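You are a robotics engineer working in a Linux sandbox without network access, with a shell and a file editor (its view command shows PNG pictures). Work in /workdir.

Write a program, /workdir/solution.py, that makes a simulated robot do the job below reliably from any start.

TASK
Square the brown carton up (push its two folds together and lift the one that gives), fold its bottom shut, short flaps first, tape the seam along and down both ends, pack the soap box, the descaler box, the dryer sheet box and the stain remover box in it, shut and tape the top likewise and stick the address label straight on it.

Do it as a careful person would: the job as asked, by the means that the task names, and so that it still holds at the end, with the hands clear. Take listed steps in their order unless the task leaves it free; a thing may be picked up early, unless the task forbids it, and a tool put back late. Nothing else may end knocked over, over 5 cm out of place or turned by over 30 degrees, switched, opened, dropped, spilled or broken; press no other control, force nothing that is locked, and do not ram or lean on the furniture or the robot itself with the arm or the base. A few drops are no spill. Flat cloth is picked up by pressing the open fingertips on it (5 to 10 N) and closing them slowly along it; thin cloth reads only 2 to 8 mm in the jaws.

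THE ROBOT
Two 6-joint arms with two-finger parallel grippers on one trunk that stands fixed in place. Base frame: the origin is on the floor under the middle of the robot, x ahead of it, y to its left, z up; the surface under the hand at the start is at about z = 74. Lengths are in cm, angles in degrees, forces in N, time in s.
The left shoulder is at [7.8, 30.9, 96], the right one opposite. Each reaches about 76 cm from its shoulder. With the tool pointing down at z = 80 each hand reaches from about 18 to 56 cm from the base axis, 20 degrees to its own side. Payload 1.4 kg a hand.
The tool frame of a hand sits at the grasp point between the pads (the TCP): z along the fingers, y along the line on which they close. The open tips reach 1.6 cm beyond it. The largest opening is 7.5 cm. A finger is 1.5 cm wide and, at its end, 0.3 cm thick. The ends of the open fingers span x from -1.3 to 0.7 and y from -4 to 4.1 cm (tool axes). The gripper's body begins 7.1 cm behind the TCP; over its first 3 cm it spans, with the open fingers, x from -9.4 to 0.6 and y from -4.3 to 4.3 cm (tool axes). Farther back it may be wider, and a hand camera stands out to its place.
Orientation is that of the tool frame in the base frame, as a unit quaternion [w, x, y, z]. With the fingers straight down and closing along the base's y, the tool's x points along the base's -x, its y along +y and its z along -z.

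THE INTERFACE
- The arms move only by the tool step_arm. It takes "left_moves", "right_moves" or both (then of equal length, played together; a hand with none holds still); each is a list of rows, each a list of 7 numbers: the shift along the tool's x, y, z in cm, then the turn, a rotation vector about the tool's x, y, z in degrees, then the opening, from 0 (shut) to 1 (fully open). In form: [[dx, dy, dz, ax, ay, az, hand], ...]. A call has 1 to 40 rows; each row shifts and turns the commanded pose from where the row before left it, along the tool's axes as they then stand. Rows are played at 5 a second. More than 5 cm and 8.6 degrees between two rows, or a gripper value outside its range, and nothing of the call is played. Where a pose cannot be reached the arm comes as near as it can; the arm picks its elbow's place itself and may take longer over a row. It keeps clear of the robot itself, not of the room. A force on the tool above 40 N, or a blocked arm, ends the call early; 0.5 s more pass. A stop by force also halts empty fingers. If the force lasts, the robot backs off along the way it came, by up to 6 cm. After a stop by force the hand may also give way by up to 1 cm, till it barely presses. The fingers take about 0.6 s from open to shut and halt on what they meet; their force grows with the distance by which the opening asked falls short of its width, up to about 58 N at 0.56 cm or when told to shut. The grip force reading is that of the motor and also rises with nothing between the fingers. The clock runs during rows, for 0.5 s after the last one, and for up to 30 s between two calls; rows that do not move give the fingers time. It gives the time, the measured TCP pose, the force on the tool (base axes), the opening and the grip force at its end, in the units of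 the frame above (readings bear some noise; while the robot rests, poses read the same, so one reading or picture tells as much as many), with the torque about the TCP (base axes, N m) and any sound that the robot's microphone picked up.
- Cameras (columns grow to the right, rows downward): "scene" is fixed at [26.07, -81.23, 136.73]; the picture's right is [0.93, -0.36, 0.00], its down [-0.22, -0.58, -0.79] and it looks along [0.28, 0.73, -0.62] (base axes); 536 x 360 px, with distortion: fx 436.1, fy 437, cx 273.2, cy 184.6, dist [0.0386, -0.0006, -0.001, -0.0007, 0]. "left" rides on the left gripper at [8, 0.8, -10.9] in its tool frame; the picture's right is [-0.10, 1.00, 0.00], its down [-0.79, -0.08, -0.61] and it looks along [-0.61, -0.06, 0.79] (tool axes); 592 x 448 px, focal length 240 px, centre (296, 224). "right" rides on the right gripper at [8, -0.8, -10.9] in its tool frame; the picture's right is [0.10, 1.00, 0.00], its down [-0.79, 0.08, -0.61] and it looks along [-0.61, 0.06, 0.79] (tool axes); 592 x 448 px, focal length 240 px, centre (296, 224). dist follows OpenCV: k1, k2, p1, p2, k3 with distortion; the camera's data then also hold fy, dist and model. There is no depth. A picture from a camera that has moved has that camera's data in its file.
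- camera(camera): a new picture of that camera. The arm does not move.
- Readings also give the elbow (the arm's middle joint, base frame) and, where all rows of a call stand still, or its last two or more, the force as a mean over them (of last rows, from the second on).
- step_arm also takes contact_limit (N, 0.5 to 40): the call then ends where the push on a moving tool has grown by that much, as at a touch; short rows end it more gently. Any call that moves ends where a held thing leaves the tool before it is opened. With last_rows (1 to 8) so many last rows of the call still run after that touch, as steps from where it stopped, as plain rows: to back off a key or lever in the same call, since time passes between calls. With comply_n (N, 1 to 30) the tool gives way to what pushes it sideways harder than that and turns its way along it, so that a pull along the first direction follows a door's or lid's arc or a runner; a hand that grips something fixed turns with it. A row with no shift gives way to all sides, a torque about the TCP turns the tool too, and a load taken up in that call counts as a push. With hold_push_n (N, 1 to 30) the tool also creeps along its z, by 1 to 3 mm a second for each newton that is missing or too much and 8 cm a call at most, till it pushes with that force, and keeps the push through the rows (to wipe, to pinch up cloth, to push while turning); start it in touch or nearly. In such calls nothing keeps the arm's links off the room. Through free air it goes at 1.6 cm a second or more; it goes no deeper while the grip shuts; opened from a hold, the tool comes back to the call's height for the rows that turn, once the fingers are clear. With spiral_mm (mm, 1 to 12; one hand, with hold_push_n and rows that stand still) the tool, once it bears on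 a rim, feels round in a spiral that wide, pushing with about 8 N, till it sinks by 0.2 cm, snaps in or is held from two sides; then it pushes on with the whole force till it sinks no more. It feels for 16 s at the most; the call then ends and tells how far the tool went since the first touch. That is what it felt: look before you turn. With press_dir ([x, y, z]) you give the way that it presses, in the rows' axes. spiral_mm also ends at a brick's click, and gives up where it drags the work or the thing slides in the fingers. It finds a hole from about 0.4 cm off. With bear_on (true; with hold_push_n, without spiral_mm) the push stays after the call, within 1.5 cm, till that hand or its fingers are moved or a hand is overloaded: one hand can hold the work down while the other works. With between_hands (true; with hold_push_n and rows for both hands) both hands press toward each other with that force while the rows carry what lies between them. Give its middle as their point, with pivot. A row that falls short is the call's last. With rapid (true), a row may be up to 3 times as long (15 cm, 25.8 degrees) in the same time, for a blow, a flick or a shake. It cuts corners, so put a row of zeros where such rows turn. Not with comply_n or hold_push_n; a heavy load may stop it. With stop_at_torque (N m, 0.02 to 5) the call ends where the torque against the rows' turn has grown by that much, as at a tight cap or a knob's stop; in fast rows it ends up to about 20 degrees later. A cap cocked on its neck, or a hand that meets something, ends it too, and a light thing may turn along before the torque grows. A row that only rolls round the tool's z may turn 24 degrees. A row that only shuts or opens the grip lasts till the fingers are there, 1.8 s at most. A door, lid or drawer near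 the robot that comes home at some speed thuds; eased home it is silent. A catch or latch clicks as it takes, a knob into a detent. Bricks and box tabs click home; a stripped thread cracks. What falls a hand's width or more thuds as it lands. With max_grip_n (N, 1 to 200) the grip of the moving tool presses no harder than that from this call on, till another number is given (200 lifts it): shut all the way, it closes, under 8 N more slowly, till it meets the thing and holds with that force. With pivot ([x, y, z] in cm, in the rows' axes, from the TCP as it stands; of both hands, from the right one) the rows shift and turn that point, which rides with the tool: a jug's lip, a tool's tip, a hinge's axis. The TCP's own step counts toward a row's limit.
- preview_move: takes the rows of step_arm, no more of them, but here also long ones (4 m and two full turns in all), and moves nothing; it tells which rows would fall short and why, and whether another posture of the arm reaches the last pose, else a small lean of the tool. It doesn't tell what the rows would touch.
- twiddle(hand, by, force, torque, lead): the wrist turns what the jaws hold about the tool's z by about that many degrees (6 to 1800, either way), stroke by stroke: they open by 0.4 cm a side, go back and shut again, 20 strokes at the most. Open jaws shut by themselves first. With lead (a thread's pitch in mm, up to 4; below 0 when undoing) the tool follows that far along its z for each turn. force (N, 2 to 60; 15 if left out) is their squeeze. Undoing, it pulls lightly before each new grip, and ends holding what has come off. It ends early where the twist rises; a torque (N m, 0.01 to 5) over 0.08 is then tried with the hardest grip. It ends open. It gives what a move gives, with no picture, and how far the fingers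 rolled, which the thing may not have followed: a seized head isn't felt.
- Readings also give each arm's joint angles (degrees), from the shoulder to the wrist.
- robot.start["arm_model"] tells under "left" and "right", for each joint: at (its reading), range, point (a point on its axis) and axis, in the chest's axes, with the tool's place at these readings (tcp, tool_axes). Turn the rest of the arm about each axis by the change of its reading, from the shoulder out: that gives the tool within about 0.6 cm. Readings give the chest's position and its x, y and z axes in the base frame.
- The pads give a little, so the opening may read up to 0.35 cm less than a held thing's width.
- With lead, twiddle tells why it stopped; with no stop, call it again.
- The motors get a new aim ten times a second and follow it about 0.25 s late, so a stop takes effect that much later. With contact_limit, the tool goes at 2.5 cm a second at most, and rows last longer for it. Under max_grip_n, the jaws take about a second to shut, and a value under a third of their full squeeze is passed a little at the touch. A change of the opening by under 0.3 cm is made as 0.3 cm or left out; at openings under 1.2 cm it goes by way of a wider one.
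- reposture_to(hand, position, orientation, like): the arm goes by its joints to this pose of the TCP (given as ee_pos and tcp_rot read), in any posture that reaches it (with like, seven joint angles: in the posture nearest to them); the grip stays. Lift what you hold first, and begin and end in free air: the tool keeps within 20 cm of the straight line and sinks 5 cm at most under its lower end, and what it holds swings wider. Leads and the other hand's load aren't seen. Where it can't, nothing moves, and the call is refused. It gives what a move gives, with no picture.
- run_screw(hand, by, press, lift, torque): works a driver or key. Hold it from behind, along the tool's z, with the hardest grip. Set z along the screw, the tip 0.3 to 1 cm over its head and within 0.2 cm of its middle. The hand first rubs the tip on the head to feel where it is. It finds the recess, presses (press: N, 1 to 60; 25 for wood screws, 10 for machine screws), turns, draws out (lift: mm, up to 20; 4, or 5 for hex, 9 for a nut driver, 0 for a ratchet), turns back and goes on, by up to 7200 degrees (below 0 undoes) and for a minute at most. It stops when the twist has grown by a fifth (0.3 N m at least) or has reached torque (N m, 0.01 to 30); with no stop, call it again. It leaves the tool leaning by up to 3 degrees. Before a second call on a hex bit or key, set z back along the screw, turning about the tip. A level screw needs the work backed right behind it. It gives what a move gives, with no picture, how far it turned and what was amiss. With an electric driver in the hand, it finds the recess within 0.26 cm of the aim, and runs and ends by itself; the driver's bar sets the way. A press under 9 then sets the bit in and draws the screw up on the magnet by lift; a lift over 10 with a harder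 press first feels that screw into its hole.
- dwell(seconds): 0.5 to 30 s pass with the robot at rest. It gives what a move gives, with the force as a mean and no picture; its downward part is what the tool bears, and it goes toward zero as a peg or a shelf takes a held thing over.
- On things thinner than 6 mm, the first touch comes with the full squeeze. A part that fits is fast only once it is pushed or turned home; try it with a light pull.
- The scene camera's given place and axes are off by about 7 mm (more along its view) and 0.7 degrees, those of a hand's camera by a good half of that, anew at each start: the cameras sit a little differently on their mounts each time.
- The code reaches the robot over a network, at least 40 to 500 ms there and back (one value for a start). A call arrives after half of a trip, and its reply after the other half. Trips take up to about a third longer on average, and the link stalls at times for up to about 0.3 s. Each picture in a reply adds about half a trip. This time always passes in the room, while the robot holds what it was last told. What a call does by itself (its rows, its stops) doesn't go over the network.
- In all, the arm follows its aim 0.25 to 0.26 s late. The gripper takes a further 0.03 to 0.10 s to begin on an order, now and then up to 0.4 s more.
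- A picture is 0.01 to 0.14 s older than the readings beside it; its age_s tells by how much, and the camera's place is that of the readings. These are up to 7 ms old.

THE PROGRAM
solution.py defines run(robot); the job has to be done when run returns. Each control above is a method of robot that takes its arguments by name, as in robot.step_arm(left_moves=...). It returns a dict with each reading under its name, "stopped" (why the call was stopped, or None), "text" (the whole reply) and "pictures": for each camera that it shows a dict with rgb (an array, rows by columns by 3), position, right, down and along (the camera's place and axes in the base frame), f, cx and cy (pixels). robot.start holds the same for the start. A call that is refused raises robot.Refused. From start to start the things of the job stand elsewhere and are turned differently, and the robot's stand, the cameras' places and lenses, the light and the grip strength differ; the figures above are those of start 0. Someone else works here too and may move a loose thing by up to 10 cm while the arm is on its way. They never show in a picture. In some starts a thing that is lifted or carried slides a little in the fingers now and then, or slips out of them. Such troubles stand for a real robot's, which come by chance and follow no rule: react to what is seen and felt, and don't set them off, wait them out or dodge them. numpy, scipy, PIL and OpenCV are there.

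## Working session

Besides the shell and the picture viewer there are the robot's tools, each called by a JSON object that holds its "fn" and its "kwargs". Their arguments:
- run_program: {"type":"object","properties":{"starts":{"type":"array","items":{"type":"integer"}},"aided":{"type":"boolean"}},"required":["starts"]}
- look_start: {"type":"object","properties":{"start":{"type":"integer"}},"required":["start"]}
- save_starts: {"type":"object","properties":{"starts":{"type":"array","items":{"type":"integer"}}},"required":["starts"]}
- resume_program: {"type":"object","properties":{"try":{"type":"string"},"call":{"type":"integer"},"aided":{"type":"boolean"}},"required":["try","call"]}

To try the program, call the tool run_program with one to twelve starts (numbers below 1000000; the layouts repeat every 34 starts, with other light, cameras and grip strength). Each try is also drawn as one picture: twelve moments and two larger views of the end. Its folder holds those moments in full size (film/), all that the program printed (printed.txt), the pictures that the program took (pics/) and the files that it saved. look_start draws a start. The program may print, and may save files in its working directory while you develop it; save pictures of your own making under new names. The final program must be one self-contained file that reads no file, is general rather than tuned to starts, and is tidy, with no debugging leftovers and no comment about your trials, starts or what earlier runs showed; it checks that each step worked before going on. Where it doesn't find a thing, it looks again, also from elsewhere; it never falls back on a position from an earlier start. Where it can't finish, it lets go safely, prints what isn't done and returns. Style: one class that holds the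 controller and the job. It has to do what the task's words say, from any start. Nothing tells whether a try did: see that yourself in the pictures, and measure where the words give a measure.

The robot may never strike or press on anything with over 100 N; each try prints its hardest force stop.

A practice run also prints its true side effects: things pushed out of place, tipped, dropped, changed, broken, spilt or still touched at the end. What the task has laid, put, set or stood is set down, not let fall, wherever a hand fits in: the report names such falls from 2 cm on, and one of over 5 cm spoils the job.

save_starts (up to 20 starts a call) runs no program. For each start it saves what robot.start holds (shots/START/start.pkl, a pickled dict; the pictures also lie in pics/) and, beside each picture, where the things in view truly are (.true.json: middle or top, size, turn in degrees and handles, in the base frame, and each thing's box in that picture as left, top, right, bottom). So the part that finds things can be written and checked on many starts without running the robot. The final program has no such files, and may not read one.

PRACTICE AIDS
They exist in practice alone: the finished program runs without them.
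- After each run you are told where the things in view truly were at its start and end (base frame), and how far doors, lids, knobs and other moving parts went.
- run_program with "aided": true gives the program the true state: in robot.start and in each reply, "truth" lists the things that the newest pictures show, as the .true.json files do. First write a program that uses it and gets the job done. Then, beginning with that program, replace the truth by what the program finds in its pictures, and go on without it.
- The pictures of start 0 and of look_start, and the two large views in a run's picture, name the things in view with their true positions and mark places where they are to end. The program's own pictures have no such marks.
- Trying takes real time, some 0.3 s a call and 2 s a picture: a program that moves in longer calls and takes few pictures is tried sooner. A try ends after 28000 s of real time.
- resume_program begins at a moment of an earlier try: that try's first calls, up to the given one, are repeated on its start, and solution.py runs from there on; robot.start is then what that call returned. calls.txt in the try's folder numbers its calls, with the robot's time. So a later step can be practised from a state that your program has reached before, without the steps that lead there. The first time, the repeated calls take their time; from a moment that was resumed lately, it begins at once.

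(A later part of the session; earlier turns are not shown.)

```bash
cd /workdir; cat dev/ends.py
```

```text
"""dev/ends.py RUN start... : last film frame and last left/right hand views of the carton for each start -> tmp/m.png"""
import sys,cv2,glob,numpy as np
rows=[]
for s in sys.argv[2:]:
    d=f'/workdir/runs/{sys.argv[1]}_start{s}'
    a=cv2.imread(sorted(glob.glob(d+'/film/*.png'))[-1])
    l=sorted(glob.glob(d+'/pics/*_left.png'))[-1]
    n=int(l.split('/')[-1][:3])
    r=[f for f in sorted(glob.glob(d+'/pics/*_right.png')) if int(f.split('/')[-1][:3])>n][0]
    ims=[cv2.resize(a,(400,270))]+[cv2.resize(cv2.rotate(cv2.imread(f),cv2.ROTATE_180)[130:,60:530],(400,270)) for f in (l,r)]
    row=np.hstack(ims); cv2.putText(row,s,(4,20),0,0.7,(0,255,255),2); rows.append(row)
cv2.imwrite('/workdir/tmp/m.png',np.vstack(rows))
```

```bash
cd /workdir; python dev/ends.py 113 2012 2013 2014 2016 && cp tmp/m.png tmp/e113a.png; python dev/ends.py 113 2017 2018 2019 2020 && cp tmp/m.png tmp/e113b.png; python dev/ends.py 113 2021 2022 2023 2015 && cp tmp/m.png tmp/e113c.png; ls runs/113_start2012
```

```text
calls.txt
film
film.png
pics
printed.txt
solution.py
```

View /workdir/tmp/e113a.png

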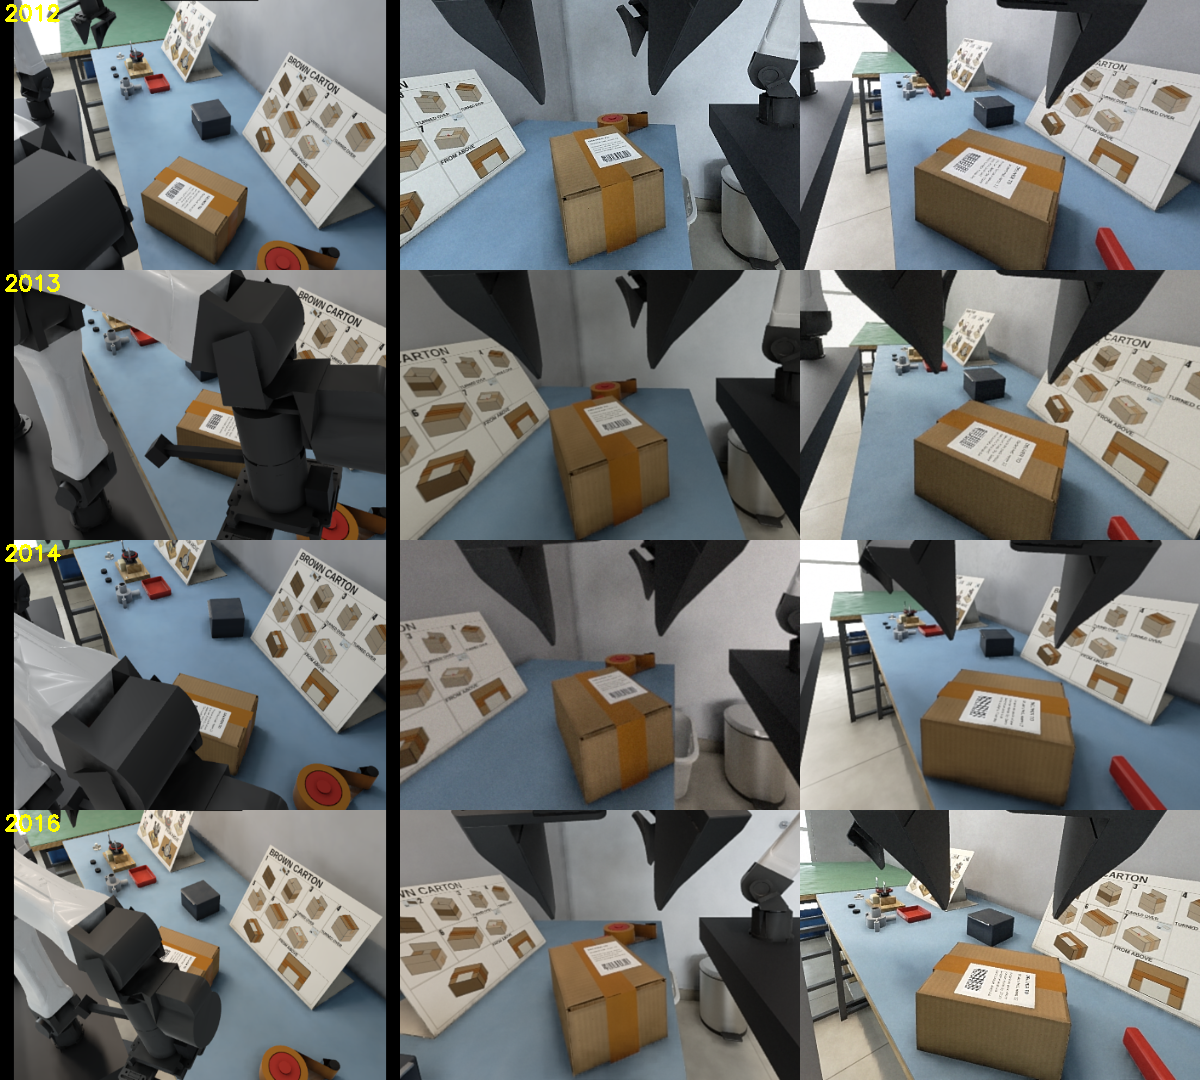

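View /workdir/tmp/e113b.png

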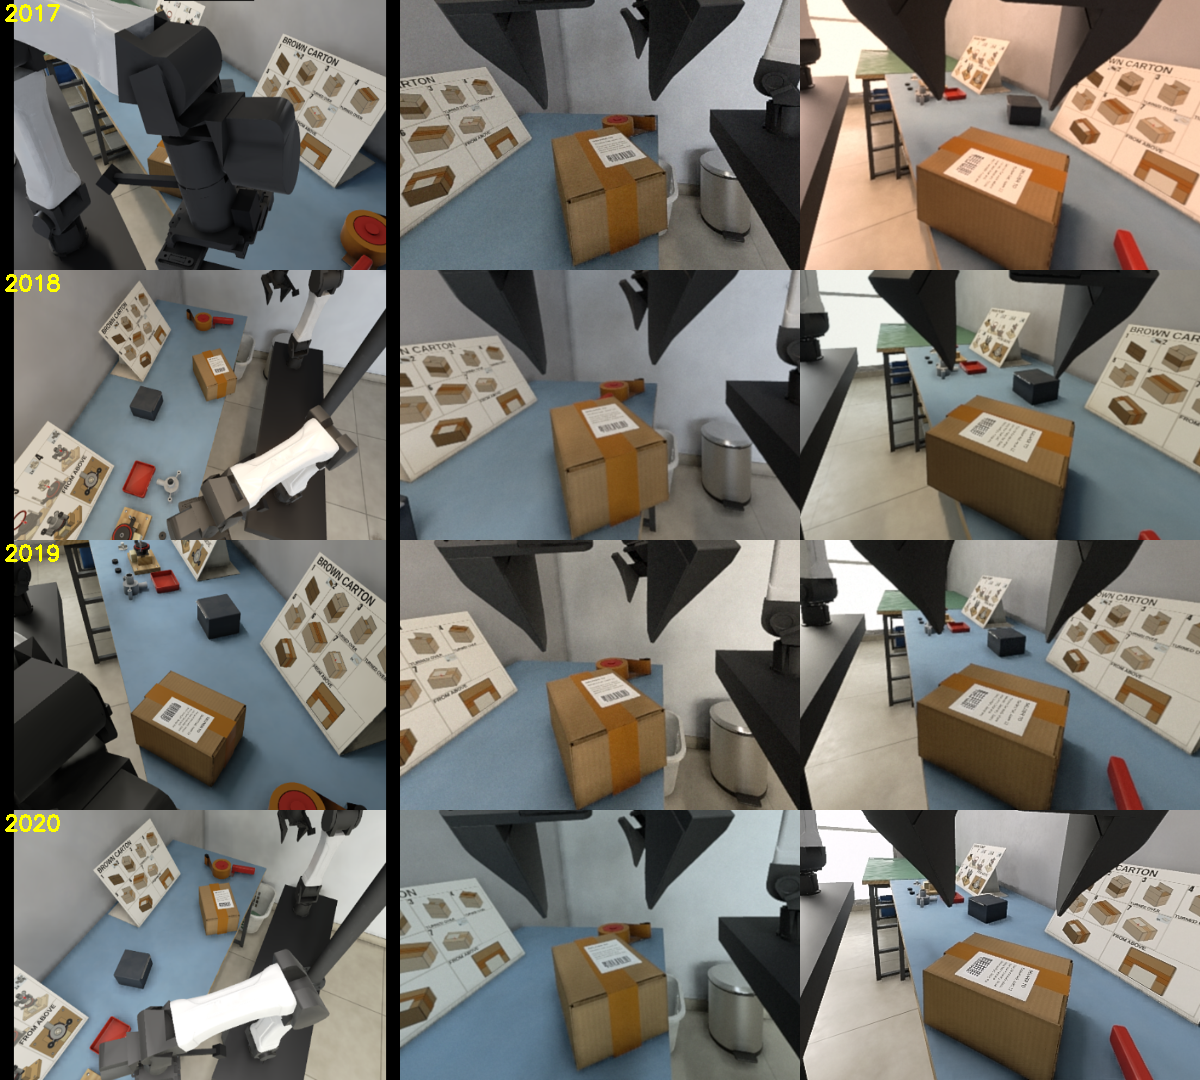

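View /workdir/tmp/e113c.png

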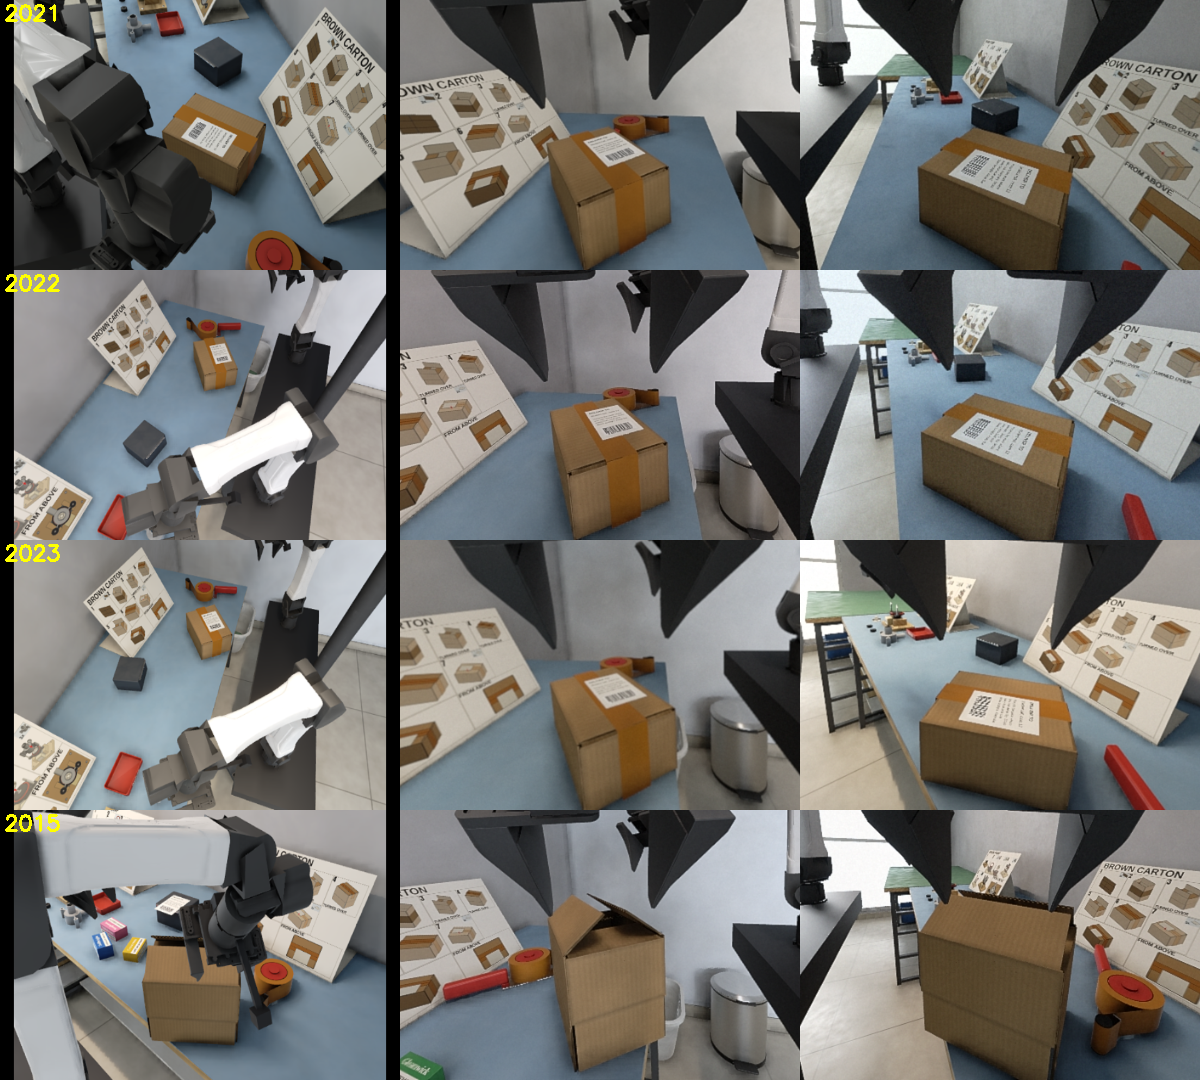

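```bash
cd /workdir; grep -n "    def " src/e_job.py; cat src/b_things.py
```

```text
4:    def choose_spot(self):
11:    def set_carton(self, centre=None, axes=None, skew=None, upper=None, lower=None):
20:    def at(self, u, v, w):
24:    def strayed(self, place, yaw, allowed):
27:    def rate(self, hand, options, poses, ignore=(), room=1.5):
42:    def choose(self, hand, *choice, **how):
50:    def square_up(self):
62:    def plan_squaring(self):
78:    def slide_flat_carton(self):
84:        def cost(goal):
99:    def drag_carton(self, goal, spots):
109:        def pressed(hand, t, force):
118:    def open_tube(self, spread, squeeze):
126:        def place(x, y, z):
132:        def left(y, force):
135:        def right(y, z, force):
156:        def arc(angle, force, radius=15):
160:        def lift(*steps):
189:    def fold_frame(self):
194:    def leave_folds(self):
199:    def bring_to_work_spot(self):
208:    def stand_up(self):
217:    def lift_by_flap(self):
224:        def tool(pitch):
227:        def scoop(pitch):
249:    def fold(self, hand, hinge, inward, tool, end, hold, force=2.5, ease=11, angle=0):
260:        def ray(a):
263:        def aim(a, push):
299:    def far_flap_grip(self, angle, u=7.3):
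304:    def pinches(self, hand):
307:    def far_flap_angle(self):
311:    def pinch_far_flap(self):
333:    def leave_far_flap(self):
337:    def crease_left_flap(self):
341:        def grip(angle, back=0, tilt=None):
360:    def fold_left_flap(self):
365:        def tool(a):
382:    def fold_flaps(self):
396:    def hand_over_far_flap(self):
405:    def hold_far_flap(self):
419:    def fold_right_flap(self):
420:        def tool(a):
437:    def roll_far_flap(self, angle):
440:    def fold_far_flap(self):
461:    def turn_for_taping(self):
473:    def fold_near_flap(self):
475:        def tool(a):
478:        def giving_way(a):
493:    def shut_far_flap(self):
502:    def press_long_flaps(self, v):
514:    def set_gun(self, x, y, yaw):
520:    def on_gun(self, point, axes=np.eye(3), pose=None):
526:    def gun_trouble(self, grip, pose):
539:    def table_round(self, place, radius):
543:    def plan_gun_way(self, arrival):
549:        def held(node):
552:        def grasps(place):
578:    def gun_aim(self, roller, gun_axes, force=ZERO, borne=1):
584:    def over_table(self, rise, borne=1):
588:    def grasp_gun(self, grip):
612:    def release_gun(self):
618:    def lay_gun_down(self):
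622:    def bring_gun(self, arrival):
644:    def taping_start(self):
648:    def gun_distance(self, pose):
652:    def gun_readiness(self, grip, pose):
660:    def take_gun(self):
672:    def make_way_for_gun(self):
677:        def cost(step):
689:    def recover_gun(self):
698:    def put_gun_down(self):
702:    def roll(self, *way):
720:    def feel_wall(self, u, *press):
730:    def hold_long_flaps(self):
742:    def tape(self):
762:    def tape_seam(self, harder):
805:    def carry(self, way, overhang=0):
810:        def place(hand, middle, yaw, out=0):
815:        def hold(hand, tool, middle, yaw, turn, squeeze=0, weight=0, out=0):
821:        def go(*states, step=1):
848:    def shift(self, place, yaw, height):
861:    def turn_over(self):
882:    def set_box(self, name, place, yaw, size=None):
887:    def box_grips(self, packing):
895:    def box_poses(self, name, centre, frame, grip):
907:    def plan_grasp(self, hand, name, packing=False, pose=None, prefer=None):
914:    def take_box(self, hand, name, packing=False):
943:    def drop_pose(self, held, centre, frame, opening=0):
947:    def let_go(self, hand, name, spare):
951:    def move_box(self, hand, name, places):
958:        def poses(place):
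968:    def set_down(self, hand, name, at, above):
974:    def outline_of(self, name, pose=None):
979:    def needed_space(self):
990:    def free_places(self, name, xs, ys, yaws, keep_off=()):
1000:    def grasp_cost(self, hand, name, packing=False, pose=None):
1003:    def clear_space(self):
1022:    def fetch(self, hand, name, action):
1037:    def handover_places(self, name):
1046:    def put_in(self, name):
1055:        def pose(u, v, rise, lean):
1091:    def pack(self):
1105:    def park(self, hand):
1112:    def set_label(self, x, y, yaw):
1117:    def label_carton(self):
1127:    def take_label(self):
1133:        def on_label(x, z=0):
1136:        def poses(tool):
1153:    def stick_label(self):
1157:        def held(rise, back=0):
1165:        def dabs(*places):
1186:    def return_gun(self):
1187:        def arrival(grip, pose):
1201:    def free_hands(self, *hands):
1213:    def work(self):

# The carton: u along its long side, v along its short side, w along the tube.
HALF_LONG, HALF_SHORT, HALF_HIGH, FLAP, CARD = 10.65, 7.6, 5.05, 7.4, 0.35
CREASES = (10.5, 7.5)  # u and v of the upright creases, on the walls' inner faces
SHORT_HINGE, LID = 4.7, 0.6  # short flaps' hinges above the middle; shut flaps' top above those hinges
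FLAT_SKEW = 88
OPEN, TENT, SHUT = (0, 0, 0, 0), (86, 86, 36, 44), (90, 90, 90, 90)  # flap angles: left, right, far, near
FOLD_YAW, TAPE_YAW = 90, 128
HOLD = 6.5  # u at which the left hand holds the long flaps shut

BOXES = {'soap box': vec(8.2, 5.0, 3.2), 'descaler box': vec(8.0, 4.8, 4.2),
         'dryer sheet box': vec(8.5, 5.2, 3.6), 'stain remover box': vec(7.5, 4.0, 3.6)}

# The tape gun, from a point on its handle: x towards the head, z up while it lies.
ROLLER, ROLL, GUN_MASS_CENTRE = vec(23.5, -3.3, 0), vec(13.2, 2.55, 0), vec(12, 1, 0)
GUN_WEIGHT, GUN_HEIGHT, TAPE_WIDTH = 4.5, 2.9, 4.8
WALL_GIVE = 0.4  # how far wall and pads give under the roller
HANDLE, HUB = (vec(1.25, 0, 0), vec(7.2, 1.1, 1.4)), (2.45, 3.75)
GUN_PARTS = {'handle': HANDLE, 'roll': (ROLL, vec(5.2, 5.2, 2.9)), 'roller': (vec(21, -1.5, 0), vec(4, 3.2, 2.9))}
GUN_BALLS = vec((-5, 0, 0, 2), (-1, 0, 0, 2), (6, 0, 0, 2), (*ROLL, 5.8), (19, -1, 0, 3), (*ROLLER, 2.7))
# Grips on its handle: the first is the one for taping, the others serve to slide it about.
GUN_GRIPS = [(vec(5.5, 0, -2), down(0, 20, 180)), (vec(3.5, 0, -2), down(0, 35)), (vec(1.5, 0, -2), down(0, 8)),
             (vec(-1, 0, -1.6), down(0, 48)), (vec(1.5, 0, -2), down(180, 22))]
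GUN_STEP = vec(3.5, 3.5, 20)

LABEL = vec(11.4, 7.6, 0.1)
LABEL_HEIGHT, LABEL_SIDE = 7.5, 2.9
FEEDER = (vec(2.6, 0, -3.75), vec(5.9, 6, 3.75))  # from the label's middle, x away from its free end


def working_gun(yaw, lean):
    """Axes of the gun standing on its roller, its handle leaning towards the heading yaw."""
    return rot(Z, yaw) @ rot(Y, lean) @ np.column_stack([-Z, -X, Y])


PARKED = {LEFT: (vec(25, 48, 98), down(35, 10)), RIGHT: (vec(22, -55, 99), down(-55, 15))}
BOX_GRIP, FLOOR = 22, 0.8
QUARTERS = [(1, -1), (1, 1), (-1, -1), (-1, 1)]  # of the carton's floor, by the signs of u and v
GRID = vec(*[[(x, y, TABLE) for y in range(-72, 51)] for x in range(12, 91)])
FOOT = vec(*[(x, y, 0) for x in (-1, -0.5, 0, 0.5, 1) for y in (-1, 0, 1)])
```

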